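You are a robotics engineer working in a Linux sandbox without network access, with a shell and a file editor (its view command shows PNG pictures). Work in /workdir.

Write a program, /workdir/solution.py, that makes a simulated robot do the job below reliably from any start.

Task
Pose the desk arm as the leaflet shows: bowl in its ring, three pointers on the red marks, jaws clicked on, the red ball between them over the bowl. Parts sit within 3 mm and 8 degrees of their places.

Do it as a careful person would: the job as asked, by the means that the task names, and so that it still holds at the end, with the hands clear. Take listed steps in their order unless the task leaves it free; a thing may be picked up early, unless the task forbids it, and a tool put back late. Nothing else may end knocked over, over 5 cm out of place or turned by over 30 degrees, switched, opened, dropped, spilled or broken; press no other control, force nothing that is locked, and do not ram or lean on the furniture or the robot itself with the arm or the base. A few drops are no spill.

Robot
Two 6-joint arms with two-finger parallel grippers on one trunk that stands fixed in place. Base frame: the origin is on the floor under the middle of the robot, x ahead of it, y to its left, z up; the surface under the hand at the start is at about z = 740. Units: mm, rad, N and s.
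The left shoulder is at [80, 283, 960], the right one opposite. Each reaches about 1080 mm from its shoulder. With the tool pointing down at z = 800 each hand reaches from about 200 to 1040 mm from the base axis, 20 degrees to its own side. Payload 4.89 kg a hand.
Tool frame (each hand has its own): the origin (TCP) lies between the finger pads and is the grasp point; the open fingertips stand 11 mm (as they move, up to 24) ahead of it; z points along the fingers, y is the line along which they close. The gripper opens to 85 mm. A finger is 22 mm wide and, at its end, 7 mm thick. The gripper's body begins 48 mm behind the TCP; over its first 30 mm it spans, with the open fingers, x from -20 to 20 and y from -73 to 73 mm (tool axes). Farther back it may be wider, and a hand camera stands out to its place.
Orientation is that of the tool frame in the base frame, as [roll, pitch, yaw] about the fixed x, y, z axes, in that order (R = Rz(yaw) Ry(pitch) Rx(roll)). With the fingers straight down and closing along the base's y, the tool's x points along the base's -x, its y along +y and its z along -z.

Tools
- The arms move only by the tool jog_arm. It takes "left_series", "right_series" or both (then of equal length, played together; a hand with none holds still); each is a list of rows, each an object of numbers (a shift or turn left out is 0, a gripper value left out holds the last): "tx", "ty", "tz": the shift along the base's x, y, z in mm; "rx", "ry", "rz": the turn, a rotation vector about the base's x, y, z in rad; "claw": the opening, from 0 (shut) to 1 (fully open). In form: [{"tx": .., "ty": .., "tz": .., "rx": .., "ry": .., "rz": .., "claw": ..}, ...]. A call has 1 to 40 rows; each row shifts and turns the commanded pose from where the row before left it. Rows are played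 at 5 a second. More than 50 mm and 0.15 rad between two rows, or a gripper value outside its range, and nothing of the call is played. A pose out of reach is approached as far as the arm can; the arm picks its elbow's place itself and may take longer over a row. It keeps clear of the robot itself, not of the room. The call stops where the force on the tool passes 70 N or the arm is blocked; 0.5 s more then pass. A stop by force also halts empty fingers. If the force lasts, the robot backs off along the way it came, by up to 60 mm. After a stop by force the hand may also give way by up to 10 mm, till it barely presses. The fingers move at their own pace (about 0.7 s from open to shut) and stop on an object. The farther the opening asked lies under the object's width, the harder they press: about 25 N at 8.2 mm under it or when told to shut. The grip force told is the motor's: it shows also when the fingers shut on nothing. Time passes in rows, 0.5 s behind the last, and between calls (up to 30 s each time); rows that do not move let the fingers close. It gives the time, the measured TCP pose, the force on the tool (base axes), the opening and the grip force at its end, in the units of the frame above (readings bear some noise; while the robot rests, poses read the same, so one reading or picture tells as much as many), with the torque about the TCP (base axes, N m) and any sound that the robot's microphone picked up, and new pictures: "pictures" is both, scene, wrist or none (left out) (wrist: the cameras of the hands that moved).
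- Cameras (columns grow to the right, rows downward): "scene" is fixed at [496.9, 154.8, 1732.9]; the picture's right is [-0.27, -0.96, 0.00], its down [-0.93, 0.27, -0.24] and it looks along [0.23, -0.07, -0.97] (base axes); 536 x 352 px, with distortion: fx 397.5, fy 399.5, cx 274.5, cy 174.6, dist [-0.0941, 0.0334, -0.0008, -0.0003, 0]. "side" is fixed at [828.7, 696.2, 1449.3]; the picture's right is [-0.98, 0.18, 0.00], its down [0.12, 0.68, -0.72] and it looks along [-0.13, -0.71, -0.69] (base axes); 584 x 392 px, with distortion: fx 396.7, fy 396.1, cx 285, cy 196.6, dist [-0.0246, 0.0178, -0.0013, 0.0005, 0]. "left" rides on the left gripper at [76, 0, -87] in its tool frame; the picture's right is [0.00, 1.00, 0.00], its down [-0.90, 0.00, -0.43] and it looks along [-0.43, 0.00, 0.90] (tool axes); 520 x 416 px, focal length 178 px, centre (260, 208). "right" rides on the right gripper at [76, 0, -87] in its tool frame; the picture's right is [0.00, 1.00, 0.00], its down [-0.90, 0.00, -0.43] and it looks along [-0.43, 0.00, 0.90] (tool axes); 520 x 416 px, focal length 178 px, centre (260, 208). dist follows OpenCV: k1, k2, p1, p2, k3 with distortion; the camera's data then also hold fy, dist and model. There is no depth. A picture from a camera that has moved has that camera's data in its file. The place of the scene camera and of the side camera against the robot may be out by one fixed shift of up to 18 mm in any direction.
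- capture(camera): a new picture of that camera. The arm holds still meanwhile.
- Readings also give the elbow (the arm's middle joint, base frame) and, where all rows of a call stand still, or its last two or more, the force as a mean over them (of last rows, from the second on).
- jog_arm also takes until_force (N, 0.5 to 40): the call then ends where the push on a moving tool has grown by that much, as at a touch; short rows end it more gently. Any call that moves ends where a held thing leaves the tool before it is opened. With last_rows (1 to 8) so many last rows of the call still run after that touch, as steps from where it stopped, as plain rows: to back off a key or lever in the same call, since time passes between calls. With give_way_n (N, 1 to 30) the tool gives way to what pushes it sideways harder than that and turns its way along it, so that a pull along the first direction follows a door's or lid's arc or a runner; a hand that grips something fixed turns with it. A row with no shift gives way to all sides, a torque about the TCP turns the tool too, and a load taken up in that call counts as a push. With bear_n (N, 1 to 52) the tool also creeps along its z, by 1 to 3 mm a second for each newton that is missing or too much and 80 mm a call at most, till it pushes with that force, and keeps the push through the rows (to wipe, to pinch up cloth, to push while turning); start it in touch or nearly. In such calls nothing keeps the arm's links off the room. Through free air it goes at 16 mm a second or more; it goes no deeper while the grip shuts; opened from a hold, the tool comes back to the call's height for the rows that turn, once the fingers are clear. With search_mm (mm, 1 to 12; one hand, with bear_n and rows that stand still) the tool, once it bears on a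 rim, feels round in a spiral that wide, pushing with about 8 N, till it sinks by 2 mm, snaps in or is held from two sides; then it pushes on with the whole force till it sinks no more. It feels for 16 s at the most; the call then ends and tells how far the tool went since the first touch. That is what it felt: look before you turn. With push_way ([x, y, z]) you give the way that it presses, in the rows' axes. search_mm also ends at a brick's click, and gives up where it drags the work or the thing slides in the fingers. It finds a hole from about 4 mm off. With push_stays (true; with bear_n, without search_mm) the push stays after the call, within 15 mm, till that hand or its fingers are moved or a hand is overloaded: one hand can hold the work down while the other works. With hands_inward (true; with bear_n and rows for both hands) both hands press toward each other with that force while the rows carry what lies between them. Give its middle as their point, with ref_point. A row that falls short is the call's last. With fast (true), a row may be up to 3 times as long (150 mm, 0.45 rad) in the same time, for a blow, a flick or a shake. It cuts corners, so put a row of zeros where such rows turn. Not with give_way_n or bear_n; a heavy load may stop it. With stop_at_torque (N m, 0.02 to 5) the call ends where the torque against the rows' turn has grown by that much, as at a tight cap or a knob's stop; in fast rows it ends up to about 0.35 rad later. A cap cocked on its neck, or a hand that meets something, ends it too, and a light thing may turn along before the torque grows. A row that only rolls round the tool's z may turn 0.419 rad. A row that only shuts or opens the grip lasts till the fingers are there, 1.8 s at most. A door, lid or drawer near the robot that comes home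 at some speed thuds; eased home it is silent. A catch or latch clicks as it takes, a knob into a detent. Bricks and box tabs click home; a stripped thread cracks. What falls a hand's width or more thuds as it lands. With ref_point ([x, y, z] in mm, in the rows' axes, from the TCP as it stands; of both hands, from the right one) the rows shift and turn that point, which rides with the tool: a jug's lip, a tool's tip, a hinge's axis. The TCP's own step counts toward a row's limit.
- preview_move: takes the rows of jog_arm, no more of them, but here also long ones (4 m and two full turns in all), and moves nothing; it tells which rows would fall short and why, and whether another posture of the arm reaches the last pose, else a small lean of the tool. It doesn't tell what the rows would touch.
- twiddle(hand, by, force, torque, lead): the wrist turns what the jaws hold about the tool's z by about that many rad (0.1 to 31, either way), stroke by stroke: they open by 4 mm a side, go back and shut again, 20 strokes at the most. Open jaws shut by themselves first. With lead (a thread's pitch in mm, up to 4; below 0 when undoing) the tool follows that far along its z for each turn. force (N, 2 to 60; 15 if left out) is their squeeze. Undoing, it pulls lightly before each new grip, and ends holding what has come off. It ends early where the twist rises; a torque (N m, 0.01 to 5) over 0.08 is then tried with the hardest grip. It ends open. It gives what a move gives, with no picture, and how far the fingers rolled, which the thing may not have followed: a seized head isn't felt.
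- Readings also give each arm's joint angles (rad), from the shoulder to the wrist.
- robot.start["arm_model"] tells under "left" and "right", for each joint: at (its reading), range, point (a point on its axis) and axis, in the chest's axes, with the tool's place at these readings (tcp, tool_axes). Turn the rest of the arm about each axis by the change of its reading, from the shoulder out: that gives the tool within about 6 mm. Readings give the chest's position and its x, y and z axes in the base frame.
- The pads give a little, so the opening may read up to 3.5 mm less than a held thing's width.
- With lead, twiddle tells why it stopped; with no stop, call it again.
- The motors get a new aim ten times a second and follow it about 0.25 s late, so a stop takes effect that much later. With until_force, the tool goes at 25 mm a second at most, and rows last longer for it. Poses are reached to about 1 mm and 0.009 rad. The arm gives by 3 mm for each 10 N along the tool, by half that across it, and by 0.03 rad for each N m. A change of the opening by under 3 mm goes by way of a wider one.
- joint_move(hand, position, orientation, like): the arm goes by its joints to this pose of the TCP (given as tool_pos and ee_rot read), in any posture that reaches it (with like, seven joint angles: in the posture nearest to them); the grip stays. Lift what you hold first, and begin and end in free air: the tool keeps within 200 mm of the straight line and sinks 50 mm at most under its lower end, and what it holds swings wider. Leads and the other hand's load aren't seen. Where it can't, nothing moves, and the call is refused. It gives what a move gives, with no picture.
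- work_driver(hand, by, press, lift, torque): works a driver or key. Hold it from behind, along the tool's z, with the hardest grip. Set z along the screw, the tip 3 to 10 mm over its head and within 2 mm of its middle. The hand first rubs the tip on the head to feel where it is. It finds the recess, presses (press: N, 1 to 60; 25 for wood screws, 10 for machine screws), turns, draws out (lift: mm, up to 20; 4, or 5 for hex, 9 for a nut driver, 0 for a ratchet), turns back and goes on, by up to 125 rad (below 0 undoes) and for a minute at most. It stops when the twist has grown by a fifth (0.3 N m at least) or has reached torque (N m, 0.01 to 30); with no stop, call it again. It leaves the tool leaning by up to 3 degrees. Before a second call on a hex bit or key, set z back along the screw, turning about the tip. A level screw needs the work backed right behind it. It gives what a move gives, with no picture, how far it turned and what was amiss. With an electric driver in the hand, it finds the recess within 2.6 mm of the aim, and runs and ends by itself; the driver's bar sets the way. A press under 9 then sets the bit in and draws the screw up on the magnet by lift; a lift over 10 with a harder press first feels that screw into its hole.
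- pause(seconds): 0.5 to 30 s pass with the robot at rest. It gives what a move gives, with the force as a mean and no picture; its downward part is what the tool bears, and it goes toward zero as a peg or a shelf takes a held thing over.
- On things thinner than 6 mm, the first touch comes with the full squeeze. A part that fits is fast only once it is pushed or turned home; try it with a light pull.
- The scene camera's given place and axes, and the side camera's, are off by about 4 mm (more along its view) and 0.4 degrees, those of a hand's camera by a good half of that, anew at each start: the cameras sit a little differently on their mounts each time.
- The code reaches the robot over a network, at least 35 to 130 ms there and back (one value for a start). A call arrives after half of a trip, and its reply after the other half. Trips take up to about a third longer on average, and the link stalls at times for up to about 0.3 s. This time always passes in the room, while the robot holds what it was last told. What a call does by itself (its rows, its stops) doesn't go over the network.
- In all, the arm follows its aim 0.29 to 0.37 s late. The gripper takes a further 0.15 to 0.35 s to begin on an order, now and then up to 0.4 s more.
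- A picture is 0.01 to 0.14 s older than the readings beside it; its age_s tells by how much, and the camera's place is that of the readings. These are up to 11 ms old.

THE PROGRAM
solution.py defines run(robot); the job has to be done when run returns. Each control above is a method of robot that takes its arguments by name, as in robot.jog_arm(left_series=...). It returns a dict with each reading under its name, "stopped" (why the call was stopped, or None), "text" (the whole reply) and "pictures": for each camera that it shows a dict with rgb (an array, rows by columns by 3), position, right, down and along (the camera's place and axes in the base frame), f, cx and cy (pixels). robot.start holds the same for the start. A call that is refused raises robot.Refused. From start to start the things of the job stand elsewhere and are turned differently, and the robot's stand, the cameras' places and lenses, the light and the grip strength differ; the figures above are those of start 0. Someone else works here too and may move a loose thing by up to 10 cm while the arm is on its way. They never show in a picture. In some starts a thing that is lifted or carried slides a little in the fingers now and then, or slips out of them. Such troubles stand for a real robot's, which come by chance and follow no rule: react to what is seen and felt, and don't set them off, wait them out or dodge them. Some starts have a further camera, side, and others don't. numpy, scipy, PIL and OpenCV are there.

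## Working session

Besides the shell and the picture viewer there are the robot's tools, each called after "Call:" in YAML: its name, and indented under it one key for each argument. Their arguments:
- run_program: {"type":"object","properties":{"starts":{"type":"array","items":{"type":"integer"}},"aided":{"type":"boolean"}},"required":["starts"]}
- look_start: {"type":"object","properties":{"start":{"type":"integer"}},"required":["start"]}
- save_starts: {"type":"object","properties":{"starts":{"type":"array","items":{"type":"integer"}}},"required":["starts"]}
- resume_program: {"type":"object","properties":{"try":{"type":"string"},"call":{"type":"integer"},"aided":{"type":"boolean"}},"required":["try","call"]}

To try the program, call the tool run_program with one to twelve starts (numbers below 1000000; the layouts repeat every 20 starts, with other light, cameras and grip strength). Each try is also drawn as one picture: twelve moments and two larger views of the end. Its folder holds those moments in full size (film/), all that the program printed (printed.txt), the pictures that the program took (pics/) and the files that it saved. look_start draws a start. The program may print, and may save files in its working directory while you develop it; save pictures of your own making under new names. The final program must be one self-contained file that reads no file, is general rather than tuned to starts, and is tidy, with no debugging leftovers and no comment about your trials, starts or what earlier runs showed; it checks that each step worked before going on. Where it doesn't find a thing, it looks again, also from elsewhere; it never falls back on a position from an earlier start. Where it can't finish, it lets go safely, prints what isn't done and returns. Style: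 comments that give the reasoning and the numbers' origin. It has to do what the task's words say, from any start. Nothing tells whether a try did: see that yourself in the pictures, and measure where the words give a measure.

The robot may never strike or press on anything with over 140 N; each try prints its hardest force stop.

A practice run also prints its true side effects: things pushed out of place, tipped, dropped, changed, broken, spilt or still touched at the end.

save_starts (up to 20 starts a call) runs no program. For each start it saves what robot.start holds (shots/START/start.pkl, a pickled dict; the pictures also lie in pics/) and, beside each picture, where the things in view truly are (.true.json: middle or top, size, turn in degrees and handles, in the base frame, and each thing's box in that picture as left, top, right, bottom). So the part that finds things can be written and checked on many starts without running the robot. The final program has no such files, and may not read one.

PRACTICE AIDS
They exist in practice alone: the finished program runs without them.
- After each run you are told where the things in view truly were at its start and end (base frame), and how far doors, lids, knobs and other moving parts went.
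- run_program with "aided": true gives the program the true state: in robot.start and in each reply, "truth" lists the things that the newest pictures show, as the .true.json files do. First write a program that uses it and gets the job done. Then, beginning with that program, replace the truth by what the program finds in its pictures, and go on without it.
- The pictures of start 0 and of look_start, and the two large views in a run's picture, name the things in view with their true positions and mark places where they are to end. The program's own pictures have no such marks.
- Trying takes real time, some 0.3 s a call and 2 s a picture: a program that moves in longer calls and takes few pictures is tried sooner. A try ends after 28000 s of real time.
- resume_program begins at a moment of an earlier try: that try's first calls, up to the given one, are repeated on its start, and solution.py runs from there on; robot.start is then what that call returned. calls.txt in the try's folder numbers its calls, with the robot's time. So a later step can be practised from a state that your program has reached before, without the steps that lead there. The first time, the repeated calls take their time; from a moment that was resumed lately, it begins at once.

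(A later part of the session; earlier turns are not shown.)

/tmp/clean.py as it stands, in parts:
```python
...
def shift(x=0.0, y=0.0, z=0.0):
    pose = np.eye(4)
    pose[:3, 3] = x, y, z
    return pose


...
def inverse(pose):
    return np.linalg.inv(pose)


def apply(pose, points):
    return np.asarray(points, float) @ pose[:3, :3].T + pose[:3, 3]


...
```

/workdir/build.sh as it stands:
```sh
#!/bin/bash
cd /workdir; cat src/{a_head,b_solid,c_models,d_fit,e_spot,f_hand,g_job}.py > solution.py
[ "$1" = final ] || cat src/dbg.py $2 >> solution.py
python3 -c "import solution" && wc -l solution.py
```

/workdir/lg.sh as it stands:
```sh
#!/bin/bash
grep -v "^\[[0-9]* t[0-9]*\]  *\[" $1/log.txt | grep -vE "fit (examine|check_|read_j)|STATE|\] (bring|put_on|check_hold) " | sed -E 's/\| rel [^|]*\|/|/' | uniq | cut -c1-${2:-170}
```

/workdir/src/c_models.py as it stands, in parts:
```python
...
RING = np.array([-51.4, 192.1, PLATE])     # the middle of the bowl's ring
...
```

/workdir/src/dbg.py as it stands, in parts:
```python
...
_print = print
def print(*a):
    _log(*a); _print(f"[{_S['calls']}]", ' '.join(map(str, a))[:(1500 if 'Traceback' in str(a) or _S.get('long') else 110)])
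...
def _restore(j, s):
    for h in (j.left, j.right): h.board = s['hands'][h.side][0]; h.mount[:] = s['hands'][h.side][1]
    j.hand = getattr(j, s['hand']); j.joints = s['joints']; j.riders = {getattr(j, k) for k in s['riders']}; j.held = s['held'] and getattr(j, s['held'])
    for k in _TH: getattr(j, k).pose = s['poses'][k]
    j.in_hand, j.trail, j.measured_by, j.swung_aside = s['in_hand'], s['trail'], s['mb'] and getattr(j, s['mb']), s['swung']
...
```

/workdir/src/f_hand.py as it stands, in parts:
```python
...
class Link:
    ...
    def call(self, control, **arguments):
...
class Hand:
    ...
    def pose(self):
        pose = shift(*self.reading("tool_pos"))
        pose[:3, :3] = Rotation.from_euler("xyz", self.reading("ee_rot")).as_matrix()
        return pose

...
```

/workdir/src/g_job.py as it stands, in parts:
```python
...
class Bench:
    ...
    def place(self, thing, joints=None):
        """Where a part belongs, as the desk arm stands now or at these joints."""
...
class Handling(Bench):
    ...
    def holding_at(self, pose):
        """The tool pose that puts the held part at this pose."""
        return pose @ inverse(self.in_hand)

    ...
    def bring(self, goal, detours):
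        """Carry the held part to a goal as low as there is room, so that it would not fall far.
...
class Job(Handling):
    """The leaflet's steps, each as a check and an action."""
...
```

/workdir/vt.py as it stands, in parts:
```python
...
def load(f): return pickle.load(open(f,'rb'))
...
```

Call:
run_program:
  starts: [417,437,401,457,477,441,461,431,439,423]
  aided: true

```text
start 417: the program ran to its end; ended at 774 s after 522 calls; force stops 0; side effects: none; picture: runs/061_start417/film.png
truly, at the start (base frame, mm): target bowl middle [833.0, -326.0, 778.0], turned -110.0 degrees; red trial ball middle [915.0, 205.0, 758.0], turned 90.0 degrees; orange jaw middle [773.0, 175.0, 748.0], turned 100.0 degrees; white jaw middle [831.0, 186.0, 748.0], turned 109.0 degrees; arm turntable middle [814.0, -154.0, 794.0], turned to -30.0 degrees (shut -60.0, open 75.0); green trial ball middle [915.0, 255.0, 758.0], turned 90.0 degrees; green bus lead middle [803.0, 501.0, 743.0]; upper arm link middle [851.0, -91.0, 810.0], turned to -0.0 degrees (shut -5.0, open 100.0); yellow trial ball middle [915.0, 155.0, 758.0], turned 90.0 degrees; green bus plug middle [904.0, 474.0, 747.0], turned -90.0 degrees; green bus plug middle [904.0, 526.0, 747.0], turned -90.0 degrees; forearm link middle [892.0, -21.0, 809.0], turned to 0.0 degrees (shut -20.0, open 90.0); white bus lead middle [803.0, 631.0, 743.0]
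truly, at the end (base frame, mm): target bowl middle [765.0, 38.0, 786.0], turned -111.0 degrees; red trial ball middle [764.0, 37.0, 889.0], turned 105.0 degrees; orange jaw middle [751.0, 15.0, 881.0], turned 135.0 degrees; white jaw middle [785.0, 23.0, 881.0], turned 135.0 degrees
truly, parts that move: arm turntable turns from -60 (shut) to 75 (open) degrees: -30 at the start, -30.2 to 15.7 on the way, 15 at the end; upper arm link turns from -5 (shut) to 100 (open) degrees: -0 at the start, -0.1 to 45.7 on the way, 45.1 at the end; forearm link turns from -20 (shut) to 90 (open) degrees: 0 at the start, -2.2 to 45.5 on the way, 45.4 at the end
[522] real 559 cpu 76 pics 103

start 437: the program ran to its end; ended at 701 s after 461 calls; force stops 0; side effects: none; picture: runs/061_start437/film.png
truly, at the start (base frame, mm): target bowl middle [833.0, -326.0, 778.0], turned -110.0 degrees; red trial ball middle [915.0, 205.0, 758.0], turned 90.0 degrees; orange jaw middle [773.0, 174.0, 748.0], turned 100.0 degrees; white jaw middle [831.0, 186.0, 748.0], turned 109.0 degrees; green trial ball middle [915.0, 255.0, 758.0], turned 90.0 degrees; yellow trial ball middle [915.0, 155.0, 758.0], turned 90.0 degrees; green bus lead middle [803.0, 500.0, 743.0]; forearm link middle [892.0, -21.0, 809.0], turned to 0.0 degrees (shut -20.0, open 90.0); arm turntable middle [814.0, -155.0, 794.0], turned to -30.0 degrees (shut -60.0, open 75.0); upper arm link middle [851.0, -91.0, 810.0], turned to -0.0 degrees (shut -5.0, open 100.0)
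truly, at the end (base frame, mm): target bowl middle [764.0, 38.0, 786.0], turned -111.0 degrees; red trial ball middle [763.0, 37.0, 888.0], turned 109.0 degrees; orange jaw middle [751.0, 15.0, 881.0], turned 136.0 degrees; white jaw middle [785.0, 23.0, 881.0], turned 135.0 degrees
truly, parts that move: forearm link turns from -20 (shut) to 90 (open) degrees: 0 at the start, -2.8 to 45.7 on the way, 45.1 at the end; arm turntable turns from -60 (shut) to 75 (open) degrees: -30 at the start, -30.4 to 15.6 on the way, 15.1 at the end; upper arm link turns from -5 (shut) to 100 (open) degrees: -0 at the start, -0 to 46.4 on the way, 44.7 at the end
[134] Trouble: the hold on the forearm has twisted
[461] real 505 cpu 71 pics 96

start 401: the program ran to its end; ended at 831 s after 560 calls; force stops 0; side effects: none; picture: runs/061_start401/film.png
truly, at the start (base frame, mm): target bowl middle [812.0, -354.0, 778.0], turned 159.0 degrees; red trial ball middle [915.0, 205.0, 758.0], turned 90.0 degrees; orange jaw middle [722.0, 201.0, 748.0], turned 109.0 degrees; white jaw middle [846.0, 198.0, 748.0], turned 137.0 degrees; green trial ball middle [915.0, 255.0, 758.0], turned 90.0 degrees; yellow trial ball middle [915.0, 155.0, 758.0], turned 90.0 degrees; arm turntable middle [814.0, -155.0, 794.0], turned to -30.0 degrees (shut -60.0, open 75.0); forearm link middle [892.0, -21.0, 809.0], turned to 0.0 degrees (shut -20.0, open 90.0); green bus lead middle [803.0, 500.0, 743.0]; upper arm link middle [851.0, -91.0, 810.0], turned to -0.0 degrees (shut -5.0, open 100.0)
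truly, at the end (base frame, mm): target bowl middle [764.0, 38.0, 786.0], turned 160.0 degrees; red trial ball middle [763.0, 38.0, 888.0], turned 108.0 degrees; orange jaw middle [751.0, 15.0, 881.0], turned 135.0 degrees; white jaw middle [785.0, 23.0, 881.0], turned 135.0 degrees
truly, parts that move: arm turntable turns from -60 (shut) to 75 (open) degrees: -30 at the start, -30.6 to 15.5 on the way, 15 at the end; forearm link turns from -20 (shut) to 90 (open) degrees: 0 at the start, -2 to 45.4 on the way, 44.8 at the end; upper arm link turns from -5 (shut) to 100 (open) degrees: -0 at the start, -0 to 47.9 on the way, 44.5 at the end
[128] Trouble: the hold on the forearm has twisted
[560] real 627 cpu 90 pics 115

start 457: the program ran to its end; ended at 929 s after 613 calls; force stops 0; side effects: none; picture: runs/061_start457/film.png
truly, at the start (base frame, mm): target bowl middle [833.0, -326.0, 778.0], turned -110.0 degrees; red trial ball middle [915.0, 205.0, 758.0], turned 90.0 degrees; orange jaw middle [773.0, 175.0, 748.0], turned 100.0 degrees; white jaw middle [831.0, 186.0, 748.0], turned 109.0 degrees; arm turntable middle [814.0, -154.0, 794.0], turned to -30.0 degrees (shut -60.0, open 75.0); upper arm link middle [851.0, -91.0, 810.0], turned to -0.0 degrees (shut -5.0, open 100.0); forearm link middle [892.0, -21.0, 809.0], turned to 0.0 degrees (shut -20.0, open 90.0); green bus lead middle [803.0, 501.0, 743.0]
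truly, at the end (base frame, mm): target bowl middle [765.0, 38.0, 786.0], turned -111.0 degrees; red trial ball middle [764.0, 37.0, 889.0], turned 102.0 degrees; orange jaw middle [752.0, 14.0, 881.0], turned 135.0 degrees; white jaw middle [786.0, 23.0, 881.0], turned 135.0 degrees
truly, parts that move: arm turntable turns from -60 (shut) to 75 (open) degrees: -30 at the start, -30.5 to 16.2 on the way, 14.9 at the end; upper arm link turns from -5 (shut) to 100 (open) degrees: -0 at the start, -0.1 to 47.2 on the way, 45.5 at the end; forearm link turns from -20 (shut) to 90 (open) degrees: 0 at the start, -1.4 to 46 on the way, 46 at the end
[130] Trouble: the hold on the forearm has twisted
[312] Trouble: the left hand ended 88 mm from its aim: stopped in row 19 (left hand): the held thing left the tool; 
[613] real 671 cpu 106 pics 118

start 477: the program ran to its end; ended at 758 s after 453 calls; force stops 0; side effects: none; picture: runs/061_start477/film.png
truly, at the start (base frame, mm): target bowl middle [833.0, -326.0, 778.0], turned -110.0 degrees; red trial ball middle [915.0, 205.0, 758.0], turned 90.0 degrees; orange jaw middle [773.0, 174.0, 748.0], turned 100.0 degrees; white jaw middle [831.0, 186.0, 748.0], turned 109.0 degrees; arm turntable middle [814.0, -155.0, 794.0], turned to -30.0 degrees (shut -60.0, open 75.0); upper arm link middle [851.0, -91.0, 810.0], turned to -0.0 degrees (shut -5.0, open 100.0); green bus lead middle [803.0, 500.0, 743.0]
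truly, at the end (base frame, mm): target bowl middle [765.0, 37.0, 786.0], turned -112.0 degrees; red trial ball middle [763.0, 37.0, 889.0], turned 105.0 degrees; orange jaw middle [751.0, 14.0, 881.0], turned 135.0 degrees; white jaw middle [784.0, 23.0, 881.0], turned 135.0 degrees
truly, parts that move: arm turntable turns from -60 (shut) to 75 (open) degrees: -30 at the start, -30.3 to 15.9 on the way, 15.4 at the end; upper arm link turns from -5 (shut) to 100 (open) degrees: -0 at the start, -0 to 45.7 on the way, 45.1 at the end; forearm link turns from -20 (shut) to 90 (open) degrees: 0 at the start, -2.8 to 46.8 on the way, 45.4 at the end
[453] real 627 cpu 142 pics 95

start 441: the program ran to its end; ended at 727 s after 471 calls; force stops 0; side effects: none; picture: runs/061_start441/film.png
truly, at the start (base frame, mm): target bowl middle [812.0, -354.0, 778.0], turned 159.0 degrees; red trial ball middle [915.0, 205.0, 758.0], turned 90.0 degrees; orange jaw middle [722.0, 201.0, 748.0], turned 109.0 degrees; white jaw middle [846.0, 198.0, 748.0], turned 137.0 degrees; arm turntable middle [814.0, -155.0, 794.0], turned to -30.0 degrees (shut -60.0, open 75.0); upper arm link middle [851.0, -91.0, 810.0], turned to -0.0 degrees (shut -5.0, open 100.0); green bus lead middle [803.0, 500.0, 743.0]; green trial ball middle [915.0, 255.0, 758.0], turned 90.0 degrees; forearm link middle [892.0, -21.0, 809.0], turned to 0.0 degrees (shut -20.0, open 90.0); green bus plug middle [904.0, 474.0, 747.0], turned -90.0 degrees; yellow trial ball middle [915.0, 155.0, 758.0], turned 90.0 degrees
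truly, at the end (base frame, mm): target bowl middle [764.0, 38.0, 786.0], turned 162.0 degrees; red trial ball middle [764.0, 37.0, 889.0], turned 105.0 degrees; orange jaw middle [752.0, 15.0, 881.0], turned 135.0 degrees; white jaw middle [786.0, 23.0, 881.0], turned 135.0 degrees
truly, parts that move: arm turntable turns from -60 (shut) to 75 (open) degrees: -30 at the start, -30.2 to 15.8 on the way, 14.9 at the end; upper arm link turns from -5 (shut) to 100 (open) degrees: -0 at the start, -0.1 to 46.2 on the way, 45 at the end; forearm link turns from -20 (shut) to 90 (open) degrees: 0 at the start, -2.1 to 45.5 on the way, 45.2 at the end
[471] real 494 cpu 61 pics 95

start 461: the program ran to its end; ended at 694 s after 479 calls; force stops 0; side effects: none; picture: runs/061_start461/film.png
truly, at the start (base frame, mm): target bowl middle [812.0, -354.0, 778.0], turned 159.0 degrees; red trial ball middle [915.0, 205.0, 758.0], turned 90.0 degrees; orange jaw middle [722.0, 201.0, 748.0], turned 109.0 degrees; white jaw middle [846.0, 198.0, 748.0], turned 137.0 degrees; arm turntable middle [814.0, -155.0, 794.0], turned to -30.0 degrees (shut -60.0, open 75.0); upper arm link middle [851.0, -91.0, 810.0], turned to -0.0 degrees (shut -5.0, open 100.0); forearm link middle [892.0, -21.0, 809.0], turned to 0.0 degrees (shut -20.0, open 90.0); green trial ball middle [915.0, 255.0, 758.0], turned 90.0 degrees; green bus lead middle [803.0, 500.0, 743.0]; yellow trial ball middle [915.0, 155.0, 758.0], turned 90.0 degrees; green bus plug middle [904.0, 474.0, 747.0], turned -90.0 degrees
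truly, at the end (base frame, mm): target bowl middle [764.0, 38.0, 786.0], turned 159.0 degrees; red trial ball middle [763.0, 37.0, 888.0], turned 104.0 degrees; orange jaw middle [751.0, 14.0, 881.0], turned 135.0 degrees; white jaw middle [785.0, 23.0, 881.0], turned 135.0 degrees
truly, parts that move: arm turntable turns from -60 (shut) to 75 (open) degrees: -30 at the start, -30.3 to 15.3 on the way, 15.2 at the end; upper arm link turns from -5 (shut) to 100 (open) degrees: -0 at the start, -0 to 47.2 on the way, 45.1 at the end; forearm link turns from -20 (shut) to 90 (open) degrees: 0 at the start, -2.7 to 45.9 on the way, 45.6 at the end
[130] Trouble: the hold on the forearm has twisted
[479] real 522 cpu 67 pics 97

start 431: the program ran to its end; ended at 734 s after 485 calls; force stops 0; side effects: none; picture: runs/061_start431/film.png
truly, at the start (base frame, mm): target bowl middle [819.0, -425.0, 778.0], turned -81.0 degrees; red trial ball middle [915.0, 155.0, 758.0], turned 90.0 degrees; orange jaw middle [652.0, 40.0, 748.0], turned 115.0 degrees; white jaw middle [765.0, 137.0, 748.0], turned 110.0 degrees; arm turntable middle [814.0, -205.0, 794.0], turned to -30.0 degrees (shut -60.0, open 75.0); upper arm link middle [851.0, -141.0, 810.0], turned to -0.0 degrees (shut -5.0, open 100.0); forearm link middle [892.0, -71.0, 809.0], turned to 0.0 degrees (shut -20.0, open 90.0)
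truly, at the end (base frame, mm): target bowl middle [764.0, -12.0, 786.0], turned -82.0 degrees; red trial ball middle [764.0, -13.0, 888.0], turned 106.0 degrees; orange jaw middle [751.0, -35.0, 881.0], turned 135.0 degrees; white jaw middle [785.0, -27.0, 881.0], turned 135.0 degrees
truly, parts that move: arm turntable turns from -60 (shut) to 75 (open) degrees: -30 at the start, -30.5 to 15.2 on the way, 14.9 at the end; upper arm link turns from -5 (shut) to 100 (open) degrees: -0 at the start, -0 to 44.9 on the way, 44.8 at the end; forearm link turns from -20 (shut) to 90 (open) degrees: 0 at the start, -2.1 to 45.3 on the way, 45.1 at the end
[59] Trouble: the bowl is no longer where it was seen
[485] real 522 cpu 69 pics 93

start 439: the program ran to its end; ended at 603 s after 403 calls; force stops 0; side effects: none; picture: runs/061_start439/film.png
truly, at the start (base frame, mm): target bowl middle [817.0, -335.0, 778.0], turned 128.0 degrees; red trial ball middle [915.0, 255.0, 758.0], turned 90.0 degrees; orange jaw middle [753.0, 250.0, 748.0], turned 128.0 degrees; white jaw middle [847.0, 221.0, 748.0], turned 130.0 degrees; arm turntable middle [814.0, -105.0, 794.0], turned to -30.0 degrees (shut -60.0, open 75.0); upper arm link middle [851.0, -41.0, 810.0], turned to -0.0 degrees (shut -5.0, open 100.0); green trial ball middle [915.0, 305.0, 758.0], turned 90.0 degrees; yellow trial ball middle [915.0, 205.0, 758.0], turned 90.0 degrees; forearm link middle [892.0, 29.0, 809.0], turned to 0.0 degrees (shut -20.0, open 90.0); green bus lead middle [803.0, 550.0, 743.0]
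truly, at the end (base frame, mm): target bowl middle [764.0, 88.0, 786.0], turned 128.0 degrees; red trial ball middle [765.0, 87.0, 890.0], turned 104.0 degrees; orange jaw middle [752.0, 65.0, 883.0], turned 135.0 degrees; white jaw middle [786.0, 73.0, 883.0], turned 134.0 degrees
truly, parts that move: arm turntable turns from -60 (shut) to 75 (open) degrees: -30 at the start, -30.5 to 15.2 on the way, 14.7 at the end; upper arm link turns from -5 (shut) to 100 (open) degrees: -0 at the start, -0 to 45.2 on the way, 45.2 at the end; forearm link turns from -20 (shut) to 90 (open) degrees: 0 at the start, -1.5 to 45 on the way, 44.8 at the end
[403] real 428 cpu 59 pics 82

start 423: the program ran to its end; ended at 604 s after 374 calls; force stops 1, the hardest at 79 N; side effects: none; picture: runs/061_start423/film.png
truly, at the start (base frame, mm): target bowl middle [841.0, -267.0, 778.0], turned 21.0 degrees; red trial ball middle [865.0, 255.0, 758.0], turned 90.0 degrees; orange jaw middle [605.0, 205.0, 748.0], turned 143.0 degrees; white jaw middle [791.0, 236.0, 748.0], turned -108.0 degrees; arm turntable middle [764.0, -104.0, 794.0], turned to -30.0 degrees (shut -60.0, open 75.0); upper arm link middle [801.0, -41.0, 810.0], turned to -0.0 degrees (shut -5.0, open 100.0); forearm link middle [842.0, 29.0, 809.0], turned to 0.0 degrees (shut -20.0, open 90.0); green trial ball middle [865.0, 305.0, 758.0], turned 90.0 degrees; yellow trial ball middle [865.0, 205.0, 758.0], turned 90.0 degrees; green bus lead middle [753.0, 551.0, 743.0]
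truly, at the end (base frame, mm): target bowl middle [713.0, 88.0, 786.0], turned 15.0 degrees; red trial ball middle [713.0, 87.0, 889.0], turned 105.0 degrees; orange jaw middle [701.0, 65.0, 882.0], turned 135.0 degrees; white jaw middle [735.0, 73.0, 882.0], turned 135.0 degrees
truly, parts that move: arm turntable turns from -60 (shut) to 75 (open) degrees: -30 at the start, -31.6 to 15.5 on the way, 15 at the end; upper arm link turns from -5 (shut) to 100 (open) degrees: -0 at the start, -0 to 45 on the way, 44.9 at the end; forearm link turns from -20 (shut) to 90 (open) degrees: 0 at the start, -1.4 to 45.2 on the way, 45 at the end
[60] Trouble: the right hand ended 49 mm from its aim: stopped in row 31 (right hand): the force on the tool passed
[374] real 449 cpu 54 pics 79
```

```bash
cd /workdir; ./lg.sh runs/061_start423 260 | sed -n 1,30p; sed -n 50,75p runs/061_start423/calls.txt | cut -c1-260; ls runs/061_start423 runs/061_start423/film
```

```text
[6 t10]   fit board_guesses [0] [-3.12 -0.28 -0.07] 0.98 
[22 t36]   fit calibrate [1, 2, 3, 4, 5] [ -0.11  -1.32   0.07  -0.1    0.11  -0.15  -0.4    1.07   0.26   0.14 -29.94   0.2    0.61] 0.94 [-30.0, -0.0, 0.0]
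[22 t36] calibrate True left [ 764.48 -105.22  740.26] rpy [0.  0.  0.1]
[41 t72]   fit calibrate [6, 7, 8, 9, 10] [  0.02   1.12  -2.37   0.27  -0.11   0.06   1.26  -0.5    0.61  -0.08 -29.97   0.28   0.63] 0.96 [-30.0, -0.0, 0.0]
[41 t72] calibrate True right [ 765.74 -105.72  740.88] rpy [ 0.  0. -0.]
[50 t88] examine bowl True [ 842.14 -268.61  740.66] rpy [-0.1  0.2 80. ] | true [841.0, -267.0, 778.0] 21.0 0
[50 t88] bowl_placed False 
[58 t103] pick bowl  [ -0.35 -43.13  83.89] rpy [-179.8  -15.4  -90.1] op 4.9
[60 t110]     jog_arm stopped in row 31 (right hand): the force on the tool passed its limit at 79 N (the readings are from after the stop); the commanded pose is now the measured one []
[60 t110] Trouble: the right hand ended 49 mm from its aim: stopped in row 31 (right hand): the force on the tool passed its limit at 79 N (the readings are from after the stop); the commanded pose is now the measured one
[61 t117]     jog_arm stopped in row 8 (right hand): the force on the tool changed by as much as was asked; the commanded pose now lies on the row's line, as far along as the tool got []
[69 t131] examine bowl True [726.88 -36.44 760.71] rpy [-23.5  -0.9  30.2] | true [718.0, -23.0, 797.0] 21.0 25
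[69 t131] bowl_placed False 
[77 t148] pick bowl  [  0.32 -42.94  84.92] rpy [179.9 -15.4 -89.8] op 3.9
[99 t174] lower  [-0.34  0.13 -0.26] F [-0.6  0.1  3.8]
[101 t178] move_bowl  
[107 t188] examine bowl True [714.25  86.61 748.91] rpy [-0.1  0.1 -0.8] | true [713.0, 88.0, 786.0] 15.0 0
[107 t188] bowl_placed True 
[115 t205] arm_posed False 
[139 t241] lead  left [-30.56  44.17  -0.86] F [ 6.7  2.  -2.5] M [0.11 0.08 0.55]
[148 t252] lead  left [-31.37  43.91  41.69] F [ 3.5  5.6 -7.1] M [ 0.68 -0.66  0.01]
[163 t266] lead  left [14.86 44.75 44.71] F [ 3.8  6.2 -7.3] M [0.83 0.53 0.37]
[165 t271] pose_arm  
[171 t279] arm_posed True 
[180 t298] examine orange jaw True [612.53 182.9  739.8 ] rpy [ -1.   -0.3 113. ] | true [605.0, 205.0, 748.0] 143.0 0
[180 t298] seated orange jaw False 
[192 t318] pick orange jaw  [-1.45 -0.1  27.39] rpy [179.9   0.1   0.3] op 18.1
[210 t343]     jog_arm None ['heard: snap']
[210 t343] lower  [-0.04 -0.15  0.19] F [-0.8  0.3 -0.1]
[224 t366] examine orange jaw True [705.05  41.4  874.04] rpy [  0.    0.5 104.9] | true [701.0, 65.0, 881.0] 135.0 0
50 88.0 s capture
51 88.4 s preview_move
52 90.1 s jog_arm
53 97.0 s jog_arm
54 97.1 s capture
55 100.1 s jog_arm
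56 100.1 s capture
57 101.5 s jog_arm
58 103.4 s jog_arm
59 103.8 s preview_move
60 110.4 s jog_arm
61 116.6 s jog_arm
62 118.5 s jog_arm
63 120.6 s jog_arm
64 120.8 s preview_move
65 125.7 s jog_arm
66 125.8 s capture
67 126.0 s preview_move
68 130.9 s jog_arm
69 131.0 s capture
70 132.1 s preview_move
71 133.8 s jog_arm
72 141.3 s jog_arm
73 141.4 s capture
74 144.4 s jog_arm
75 144.4 s capture
runs/061_start423:
calls.txt
film
film.png
log.txt
pics
printed.txt
s101.pkl
s107.pkl
s115.pkl
s165.pkl
s171.pkl
s180.pkl
s192.pkl
s194.pkl
s212.pkl
s224.pkl
s233.pkl
s245.pkl
s247.pkl
s267.pkl
s279.pkl
s285.pkl
s308.pkl
s314.pkl
s323.pkl
s335.pkl
s337.pkl
s348.pkl
s360.pkl
s366.pkl
s372.pkl
s41.pkl
s50.pkl
s58.pkl
s63.pkl
s69.pkl
s77.pkl
s79.pkl
s82.pkl
solution.py
v000.pkl
v001.pkl
v002.pkl
v003.pkl
v004.pkl
v005.pkl
v006.pkl
v007.pkl
v008.pkl
v009.pkl
v010.pkl
v011.pkl
v012.pkl
v013.pkl
v014.pkl
v015.pkl
v016.pkl
v017.pkl
v018.pkl
v019.pkl
v020.pkl
v021.pkl
v022.pkl
v023.pkl
v024.pkl
v025.pkl
v026.pkl
v027.pkl
v028.pkl
v029.pkl
v030.pkl
v031.pkl
v032.pkl
v033.pkl
v034.pkl
v035.pkl
v036.pkl
v037.pkl
v038.pkl
v039.pkl
v040.pkl
v041.pkl
v042.pkl
v043.pkl
v044.pkl
v045.pkl
v046.pkl
v047.pkl
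v048.pkl
v049.pkl
v050.pkl
v051.pkl
v052.pkl
v053.pkl
v054.pkl
v055.pkl
v056.pkl
v057.pkl
v058.pkl
v059.pkl
v060.pkl
v061.pkl
v062.pkl
v063.pkl
v064.pkl
v065.pkl
v066.pkl
v067.pkl
v068.pkl
v069.pkl
v070.pkl
v071.pkl
v072.pkl
v073.pkl
v074.pkl
v075.pkl
v076.pkl
v077.pkl
v078.pkl

runs/061_start423/film:
00_0s.png
01_25s.png
02_52s.png
03_88s.png
04_117s.png
05_150s.png
06_188s.png
07_238s.png
08_298s.png
09_395s.png
10_489s.png
11_604s.png
```

View /workdir/runs/061_start423/film.png

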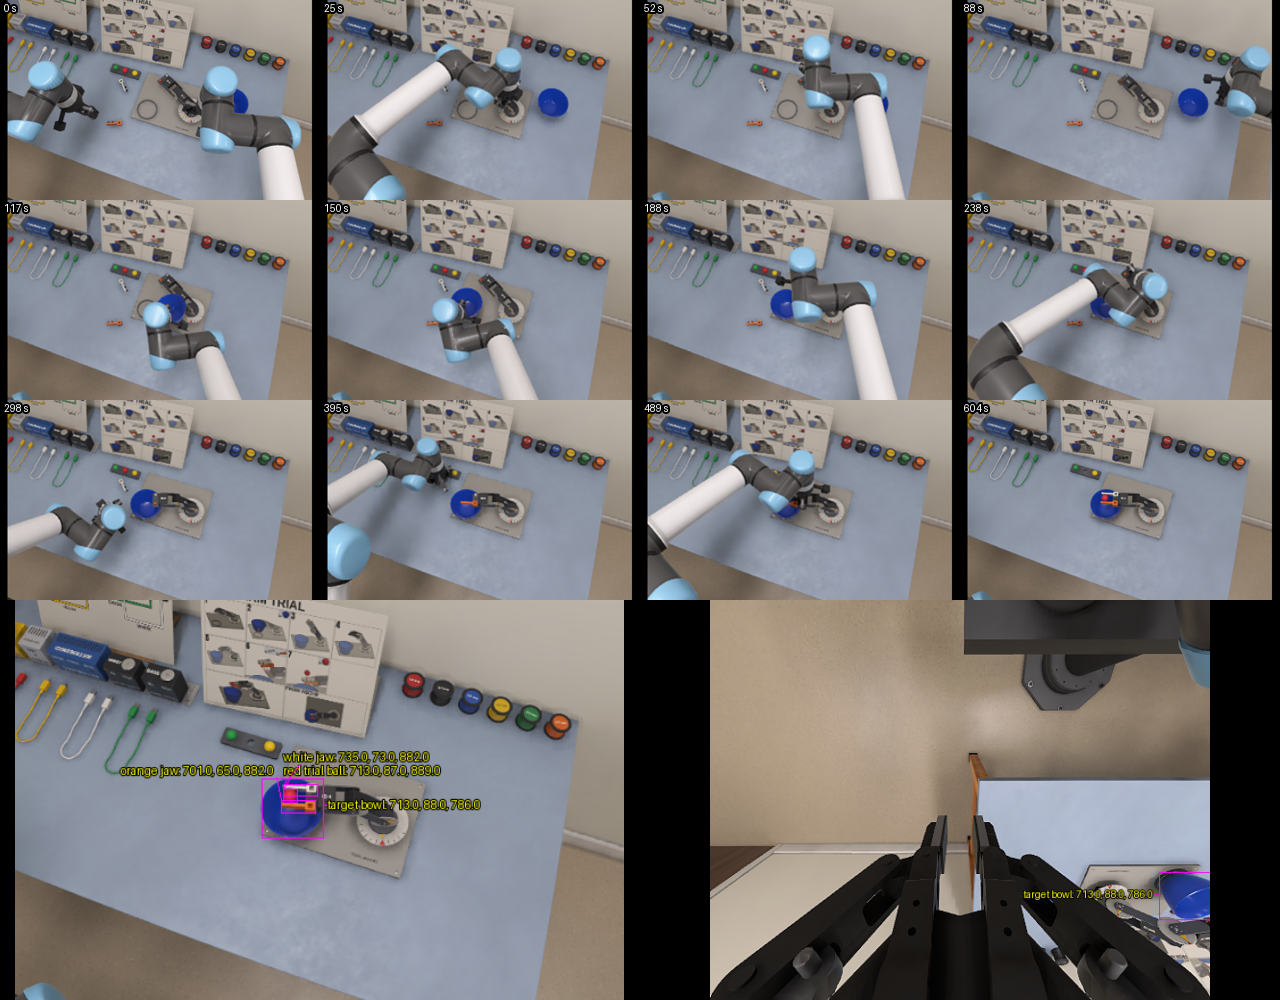

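```bash
cd /workdir; cat src/x3.py; cat > src/x4.py <<'E'
def run(robot):
    st = robot.start
    for k in ('right_tool_pos', 'right_ee_rot', 'right_force', 'right_opening', 'text'): _print(k, st.get(k))
    for cam in ('right', 'scene', 'side'):
        try:
            r = robot.capture(camera=cam)
            cv2.imwrite(f'c_{cam}.png', r['pictures'][cam]['rgb'][..., ::-1])
            _print([t for t in r.get('truth', []) if 'bowl' in t['name']])
        except Exception as e: _print(e)
E
./build.sh dev src/x4.py; python3 - <<'E'
import pickle,numpy as np,solution as s
np.set_printoptions(precision=1,suppress=True)
st=pickle.load(open('runs/061_start423/s58.pkl','rb'))
print(st['trail'], st['hands']['right'][0], st['in_hand'])
E
grep -h "check_hold" runs/06[01]_*/log.txt | grep -v -E "fit|STATE" | awk '$NF<8' | cut -c1-120 | head -50
```

```text
_run3 = run
def run(robot):
    lines = open('/workdir/queue.txt').read().splitlines(); open('/workdir/queue.txt', 'w').write('\n'.join(lines[1:]))
    _print(lines[0]); exec(lines[0]); _run3(robot)
1517 solution.py
[array([[  -0. ,   -1. ,    0.3,  778.3],
       [  -1. ,   -0. ,   -0. , -268.4],
       [   0. ,   -0.3,   -1. ,  810.1],
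       [   0. ,    0. ,    0. ,    1. ]])] [[   1.     0.     0.   765.7]
 [  -0.     1.     0.  -105.7]
 [   0.     0.     1.   740.9]
 [   0.     0.     0.     1. ]] [[ -0.   -1.    0.   -0.4]
 [ -1.    0.   -0.3 -43.1]
 [  0.3  -0.   -1.   83.9]
 [  0.    0.    0.    1. ]]
[65 t111] check_hold  [ -0.59 -39.84  84.41] rpy [179.2 -16.1 -89.2] op 4.7
[68 t113] check_hold  [ -0.37 -39.75  84.29] rpy [179.  -16.  -88.2] op 4.7
[67 t119] check_hold  [  1.52 -41.12  84.93] rpy [179.8 -15.8 -89.3] op 4.3
[70 t121] check_hold  [  1.55 -39.8   83.18] rpy [179.7 -16.6 -89.1] op 4.3
[65 t116] check_hold  [  1.24 -40.57  83.12] rpy [180.  -16.6 -89.4] op 4.8
[68 t118] check_hold  [  1.3  -40.89  83.79] rpy [180.  -16.1 -89. ] op 4.8
[69 t112] check_hold  [  2.63 -39.87  81.43] rpy [-179.9  -16.2  -89.3] op 4.3
[72 t113] check_hold  [  2.8  -39.76  80.91] rpy [-179.8  -16.2  -89.7] op 4.3
[68 t109] check_hold  [  3.01 -39.55  82.25] rpy [178.3 -16.5 -87.9] op 5.7
[71 t110] check_hold  [  2.79 -39.72  82.23] rpy [178.2 -16.3 -87.6] op 5.7
[68 t115] check_hold  [ -1.34 -39.26  82.83] rpy [180.  -16.4 -90.6] op 4.5
[71 t116] check_hold  [ -1.42 -39.07  82.72] rpy [-179.8  -16.4  -91.1] op 4.5
[69 t114] check_hold  [  1.86 -39.79  83.9 ] rpy [-179.9  -16.2  -89.6] op 4.7
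[72 t116] check_hold  [  1.98 -39.38  83.56] rpy [-179.8  -16.4  -89.5] op 4.7
[62 t117] check_hold  [  2.5  -41.17  82.68] rpy [178.7 -16.2 -89.4] op 5.3
[65 t118] check_hold  [  2.36 -40.93  82.55] rpy [178.5 -16.2 -88.4] op 5.3
[93 t164] check_hold  [ -0.37 -40.43  83.52] rpy [178.8 -15.7 -89.3] op 3.2
[96 t166] check_hold  [ -0.2  -40.29  83.3 ] rpy [178.9 -15.7 -89.3] op 3.2
[69 t118] check_hold  [  2.31 -39.41  84.68] rpy [179.7 -16.6 -89.2] op 4.6
[72 t120] check_hold  [  2.5  -39.36  84.02] rpy [179.7 -16.7 -89.2] op 4.6
[64 t110] check_hold  [  0.95 -40.12  84.38] rpy [178.7 -15.8 -88.9] op 4.5
[67 t112] check_hold  [  0.83 -39.52  84.07] rpy [178.7 -16.  -88.8] op 4.5
[69 t114] check_hold  [  2.01 -39.81  84.1 ] rpy [-179.6  -16.2  -90.3] op 4.4
[72 t116] check_hold  [  1.91 -39.43  83.64] rpy [-179.5  -16.3  -90.7] op 4.4
[80 t150] check_hold  [  4.19 -41.34  82.73] rpy [178.6 -16.1 -89. ] op 3.9
[83 t152] check_hold  [  4.21 -41.15  82.8 ] rpy [178.9 -16.3 -89. ] op 3.9
[88 t148] check_hold  [  1.92 -40.6   83.4 ] rpy [179.7 -16.  -89.4] op 5.2
[91 t149] check_hold  [  1.92 -40.08  83.36] rpy [179.9 -16.1 -89.6] op 5.2
[69 t118] check_hold  [  2.7  -39.31  82.98] rpy [179.5 -16.5 -89.7] op 4.5
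[72 t120] check_hold  [  2.92 -39.55  82.69] rpy [179.6 -16.4 -90. ] op 4.5
[61 t114] check_hold  [  2.43 -41.63  82.69] rpy [179.  -16.1 -90.4] op 5.3
[64 t116] check_hold  [  1.89 -41.24  82.13] rpy [179.2 -16.3 -91. ] op 5.3
[69 t121] check_hold  [ -0.45 -40.62  85.21] rpy [179.5 -16.5 -90.5] op 4.7
[72 t123] check_hold  [ -0.34 -40.78  85.02] rpy [179.5 -16.3 -90.6] op 4.7
[102 t172] check_hold  [ -0.34 -41.69  84.38] rpy [179.4 -15.6 -91. ] op 4.6
[105 t174] check_hold  [ -0.22 -40.71  83.61] rpy [179.6 -16.3 -91.3] op 4.6
[66 t114] check_hold  [  2.38 -40.59  82.67] rpy [179.2 -16.7 -89.2] op 4.3
[69 t116] check_hold  [  2.17 -40.56  82.43] rpy [179.4 -16.9 -89. ] op 4.3
[69 t115] check_hold  [  0.49 -40.66  84.33] rpy [179.9 -16.1 -90.2] op 5.4
[72 t117] check_hold  [  0.59 -40.57  84.05] rpy [180.  -16.1 -90.4] op 5.4
[64 t111] check_hold  [  3.98 -40.48  83.17] rpy [178.3 -16.5 -87.7] op 4.4
[67 t113] check_hold  [  3.91 -39.63  83.04] rpy [178.2 -16.8 -87.1] op 4.4
```

Call:
resume_program:
  try: "061_start423"
  call: 60
  aided: true

```text
start 423: the program ran to its end; ended at 111 s after 3 calls; force stops 0; side effects: ta bowl is still touched; picture: runs/062_start423/film.png
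truly, at the start (base frame, mm): target bowl middle [841.0, -267.0, 778.0], turned 21.0 degrees; red trial ball middle [865.0, 255.0, 758.0], turned 90.0 degrees; orange jaw middle [605.0, 205.0, 748.0], turned 143.0 degrees; white jaw middle [791.0, 236.0, 748.0], turned -108.0 degrees; arm turntable middle [764.0, -104.0, 794.0], turned to -30.0 degrees (shut -60.0, open 75.0); upper arm link middle [801.0, -41.0, 810.0], turned to -0.0 degrees (shut -5.0, open 100.0); forearm link middle [842.0, 29.0, 809.0], turned to 0.0 degrees (shut -20.0, open 90.0); green trial ball middle [865.0, 305.0, 758.0], turned 90.0 degrees; yellow trial ball middle [865.0, 205.0, 758.0], turned 90.0 degrees; green bus lead middle [753.0, 551.0, 743.0]
truly, at the end (base frame, mm): target bowl middle [714.0, 57.0, 798.0], turned 2.0 degrees; red trial ball middle [865.0, 255.0, 758.0], turned 90.0 degrees; orange jaw middle [605.0, 205.0, 748.0], turned 143.0 degrees; white jaw middle [791.0, 236.0, 748.0], turned -108.0 degrees; upper arm link middle [801.0, -41.0, 810.0], turned to -0.0 degrees (shut -5.0, open 100.0); forearm link middle [842.0, 29.0, 809.0], turned to 0.0 degrees (shut -20.0, open 90.0); arm turntable middle [764.0, -104.0, 794.0], turned to -30.0 degrees (shut -60.0, open 75.0); yellow trial ball middle [865.0, 205.0, 758.0], turned 90.0 degrees; green trial ball middle [865.0, 305.0, 758.0], turned 90.0 degrees; leaflet middle [1045.0, 212.0, 873.0], turned -86.0 degrees
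truly, parts that move: arm turntable turns from -60 (shut) to 75 (open) degrees: -30 at the start, -30 to -30 on the way, -30 at the end; upper arm link turns from -5 (shut) to 100 (open) degrees: -0 at the start, -0 to -0 on the way, -0 at the end; forearm link turns from -20 (shut) to 90 (open) degrees: 0 at the start, 0 to 0 on the way, 0 at the end
right_tool_pos [648.5, 87.0, 840.2]
right_ee_rot [-2.874, 0.002, -1.573]
right_force [-0.6, 0.6, 3.4]
right_opening 3.3
text time: 110.8
left_tool_pos: [340.7, 559.4, 1031.4]
left_ee_rot: [-3.136, 0.003, 3.138]
left_force: [0.3, -0.1, 0.2]
left_mean force: [-0.23, -0.07, 0.15]
left_moment: [0.0, 0.01, 0.0]
left_opening: 39.9
left_gripper_force: 0.0
left_joint angles: [-0.908, -0.503, 0.0, 2.224, 1.719, 1.566, -0.911]
left_elbow: [-59.4, 254.5, 1330.3]
right_tool_pos: [648.5, 87.0, 840.2]
right_ee_rot: [-2.874, 0.002, -1.573]
right_force: [-0.6, 0.6, 3.4]
right_mean force: [-0.84, 0.45, 3.31]
right_moment: [0.01, -0.15, 0.0]
right_opening: 3.3
right_gripper_force: 38.2
right_joint angles: [0.583, 0.761, 0.0, 1.396, 2.381, 1.714, -1.002]
right_elbow: [302.3, -256.6, 1268.4]
right joints allow a turn about the tool's z of: [4.014, -1.92]
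chest position: [-0.0, 0.2, 960.1]
chest axes: [[1.0, 0.0, 0.0001], [0.0, 1.0, 0.0], [-0.0001, 0.0, 1.0]]
[{'name': 'target bowl', 'centre': [714.0, 57.0, 798.0], 'size': [134.0, 131.0, 77.0], 'yaw': 2.0, 'tilt': 34, 'foot_top_z': [726.0, 871.0]}]
[{'name': 'target bowl', 'centre': [714.0, 57.0, 798.0], 'size': [134.0, 131.0, 77.0], 'yaw': 2.0, 'tilt': 34, 'foot_top_z': [726.0, 871.0]}]
[{'name': 'target bowl', 'centre': [714.0, 57.0, 798.0], 'size': [134.0, 131.0, 77.0], 'yaw': 2.0, 'tilt': 34, 'foot_top_z': [726.0, 871.0]}]
```

```bash
cd /workdir/runs/062_start423; ls; python3 -c "
import cv2,numpy as np
a=cv2.resize(cv2.imread('c_right.png'),None,fx=1.5,fy=1.5); b=cv2.imread('c_scene.png')[90:260,160:380]; b=cv2.resize(b,(int(220*624/170),624),interpolation=cv2.INTER_CUBIC)
cv2.imwrite('/workdir/v/stop423.png',np.hstack([a,b]))"
```

```text
c_right.png
c_scene.png
c_side.png
calls.txt
film
film.png
pics
printed.txt
solution.py
```

View /workdir/v/stop423.png

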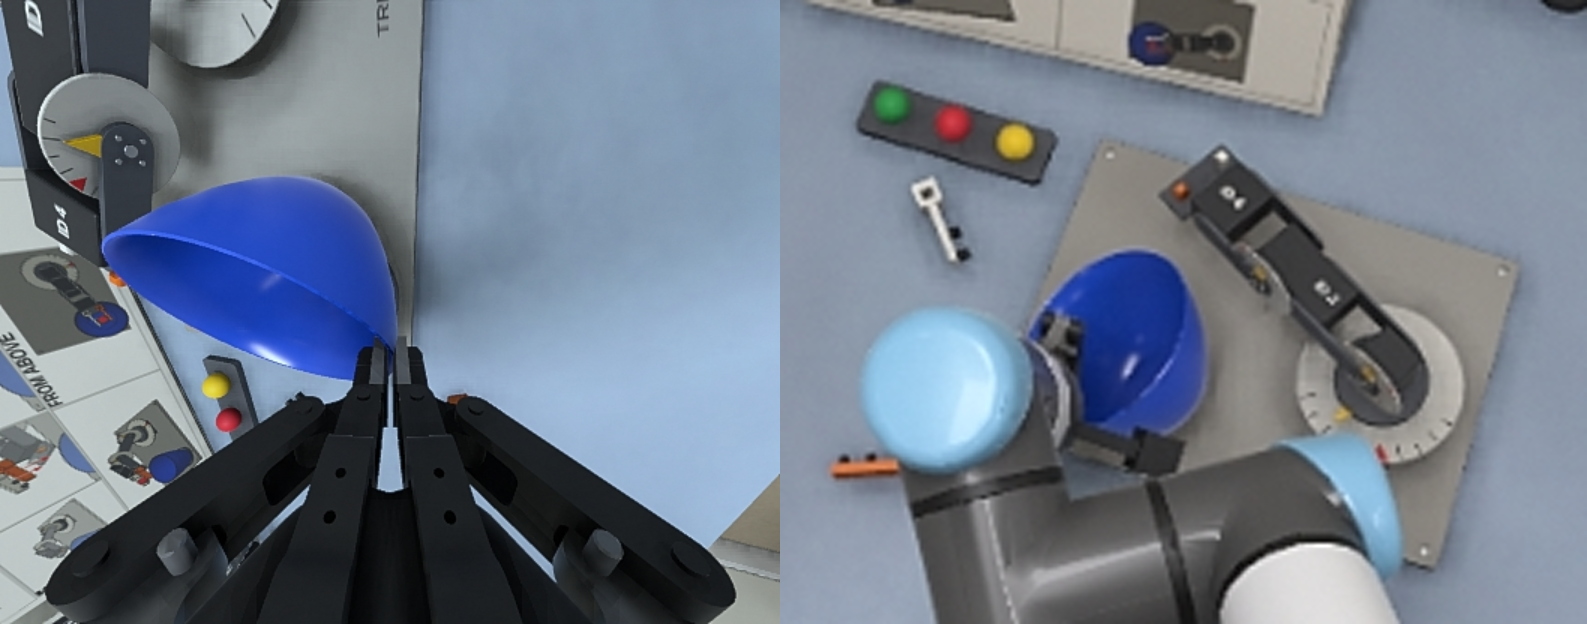

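```bash
cd /workdir; cat src/c_models.py | sed -n 1,104p; cat > src/x4.py <<'E'
def run(robot):
    job = Job(robot); job.link.call('pause', seconds=0.5); _restore(job, pickle.load(open('/workdir/runs/061_start423/s58.pkl', 'rb')))
    def carry(*poses):
        rows = job.hand.rows([job.holding_at(p) for p in poses], 25)
        for k in range(0, len(rows), 3):
            r = job.link.call('jog_arm', right_series=rows[k:k+3], pictures='wrist')
            t = [t for t in r.get('truth', []) if 'bowl' in t['name']]
            _print(k, r['right_tool_pos'], r['right_force'], r['right_opening'], [(q['centre'], q['yaw'], q['tilt']) for q in t], r['stopped'])
            if r['stopped']: break
    job.carry = carry
    goal = shift(*job.place(job.bowl)[:3, 3])
    x, y, _ = apply(inverse(job.board), job.bowl.pose[:3, 3])
    front = [(-140, RING[1]), RING[:2]]
    job.bring(shift(z=20) @ goal, [front[1:], [(min(x, -140), y)] + front, [(x, -130), (-140, -130)] + front])
E
./build.sh dev src/x4.py
```

```text
# The sizes below were measured by fitting these solids to close pictures of the kit.
# The board's frame stands on the table under the turntable's axis. A link's frame has x along the
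# link and y toward the dials. Pieces that touch are drawn 0.1 mm apart, so both keep their edges.

TABLE = 740                                # its height, as the task gives it
PLATE = 8                                  # the board's thickness
RING = np.array([-51.4, 192.1, PLATE])     # the middle of the bowl's ring
FOLDED = np.array([-30.0, 0.0, 0.0])       # turntable, upper arm, forearm in the leaflet's first picture
MARKS = np.array([15.0, 45.0, 45.0])       # the same at the red marks
ASIDE = np.array([-30.0, 45.0, 45.0])      # the same, raised but turned away from over the bowl
SEAT = np.array([86.1, 19.0, -7.0])        # where the orange jaw sits on the forearm; the white one is opposite

BOARD = [box((-107.1, 128.6), (-71.7, 251.6), (0, PLATE)),                  # plate
         slab(circle(47.2, RING[:2]), (8.1, 12.5), "outline"),              # ring
         slab(circle(58), (29.4, 31.4)),                                    # dial
         slab(wedge(195, 44.1, 56.6, 13.2), (31.5, 31.6)),                  # its red mark
         box((-30, 30), (-30, 30), (10, 27), "none")]                       # its foot
TURNTABLE = [slab(circle(32.9), (31.5, 39.2)),                              # disc
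             slab(wedge(90, 45.7, 31.9, 8.9), (31.9, 35.7)),                # pointer
             box((-16.1, 16.1), (-15.4, 15.4), (39.3, 83.3)),               # shoulder block
             cheek(circle(30, (0, 70)), (16, 17.1))]                        # dial
UPPER_ARM = [cheek(strap(100, 11.7), (18, 21)), cheek(strap(100, 11.7), (-21, -18)),
             box((45.4, 113.5), (-17.7, 17.7), (-13.4, 13.4)),              # block between the two straps
             cheek(circle(30, (100, 0)), (21.3, 22.4)),                     # dial
             cheek(wedge(90, 23.6, 11.8, 10), (18.5, 20.5))]                # pointer
FOREARM = [cheek(strap(55.3, 11.7), (23, 26)), cheek(strap(55.3, 11.7), (-26, -23)),
           box((36.5, 71.7), (-22.7, 22.7), (-12.8, 12.8)),                 # block between the two straps
           box((71.8, 97.9), (-29.8, 29.8), (-12.4, -7.6)),                 # shelf
           cheek(wedge(90, 23.6, 11.8, 10), (23.3, 25.7)),                  # pointer
           box((82.2, 90), (15.1, 22.9), (-7.5, 3.3), "outline"),           # posts for the jaws
           box((82.2, 90), (-22.9, -15.1), (-7.5, 3.3), "outline")]
# To keep clear of: the table, the balls' tray with the yellow and the green one, and a sloping face
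# behind which the leaflet's easel stands.
SURROUNDINGS = [box((-900, 900), (-900, 900), (-50, 0), "none"), box((78, 122), (285, 435), (0, 4), "none"),
                *(slab(circle(13, (100, y), 12), (4, 31), "none") for y in (310, 410)),
                cheek(((135, 0), (255, 265), (400, 265), (400, 0)), (60, 550), "none")]

BOWL_PROFILE = (0, 31), (12, 43.1), (30, 52.5), (52, 60.3), (75.9, 66.9)    # heights and radii
BOWL = [lathed(BOWL_PROFILE)]
# The same as a shell, for what may fall into it. It is drawn thin: brushed from inside, the light bowl gives way.
BOWL_SHELL = [slab(circle(31, count=12), (0, 3), "none"),
              *(Solid([(x, y, z) for z, radius in tier for inset in (0, 0.5)
                       for x, y in circle(radius - inset, count=24)[[k - 2, k - 1, k]]], "none")
                for tier in (BOWL_PROFILE[:2], BOWL_PROFILE[1:3], BOWL_PROFILE[2:]) for k in range(0, 24, 2))]
BALL_RADIUS = 13
BALL = [lathed([(-13.1 * np.cos(a), 13.1 * np.sin(a)) for a in np.radians(np.arange(5, 180, 10))], 36)]


def jaw(peg_side):
    """Hub, mouth of its square hole, blade and two pegs; the origin is at the hole's lower end."""
    return [box((-10, 10), (-9, 9), (0, 16)),
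            box((-4.5, 4.5), (-4.5, 4.5), (16.1, 16.15), "outline"),
            box((10.1, 58), (-3, 3), (0, 16)),
            *(box((x - 3, x + 3), (3.1 * peg_side, 12.2 * peg_side), (0.1, 6), "outline") for x in (32.6, 51.6))]


def resting(solids, *turns):
    """The poses of a part that lies on the plane z = 0, turned in these ways."""
    return [shift(z=-apply(pose, corners_of(solids))[:, 2].min()) @ pose for pose in turns]


def jaw_rests(peg_side):
    """How a jaw can lie: upright, upside down, on its back, and in two ways on its pegs."""
    return resting(jaw(peg_side), np.eye(4), turn(X, 180), turn(Y, 7) @ turn(X, 90 * peg_side),
                   turn(Y, -5) @ turn(X, -90 * peg_side), turn(Y, 3) @ turn(X, -120 * peg_side))


def desk_arm(board, joints):
    """The three moving links as a scene."""
    turntable = board @ turn(Z, 90 + joints[0])
    upper = turntable @ shift(z=70) @ turn(Y, -joints[1])
    return [(TURNTABLE, turntable), (UPPER_ARM, upper), (FOREARM, upper @ shift(100) @ turn(Y, joints[2]))]


def forearm(board, joints):
    return desk_arm(board, joints)[-1][1]


def fingertip(opening):
    """How far the tips stand ahead of the TCP: on their 57 mm links they swing from 11 mm, open, to 24, shut."""
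    return 24.2 - 57 + np.sqrt(57 ** 2 - (opening / 2 - 5.5) ** 2)


@lru_cache
def gripper(opening):
    """The palm, the fingers and their inner and outer links in the tool's frame."""
    tip, half = fingertip(opening), opening / 2
    finger = ((half, tip), (half + 7.5, tip), (half + 9, tip - 16), (half + 14, tip - 24), (half + 14, tip - 38),
              (half, tip - 38))
    inner = ((half, tip - 38), (half + 15, tip - 38), (half + 15, tip - 50), (20, -80), (3, -75))
    outer = ((half, tip - 38), (half + 24, tip - 38), (half + 32, tip - 46), (67, -70), (67, -90), (40, -100))
    return [box((-20, 20), (-40, 40), (-78, -48), "none"),
            *(Solid([(x, side * y, z) for x in (-width, width) for y, z in outline], "none")
              for width, outline in ((11, finger), (20, inner), (15, outer)) for side in (-1, 1))]


# Out of the camera's sight: the gripper's body, its flange and the camera's housing in the tool's frame,
# and the housings of the robot's wrist, whose axes cross this far behind the TCP (from its arm model).
WRIST_LENGTH = 242
MOUNTING = [slab(circle(44, count=8), (-140, -78), "none"), slab(circle(55, count=8), (-240, -140), "none"),
            box((38, 104), (-24, 24), (-130, -92), "none")]
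WRIST = [box((-50, 150), (-175, 175), (-50, 50), "none")]


1522 solution.py
```

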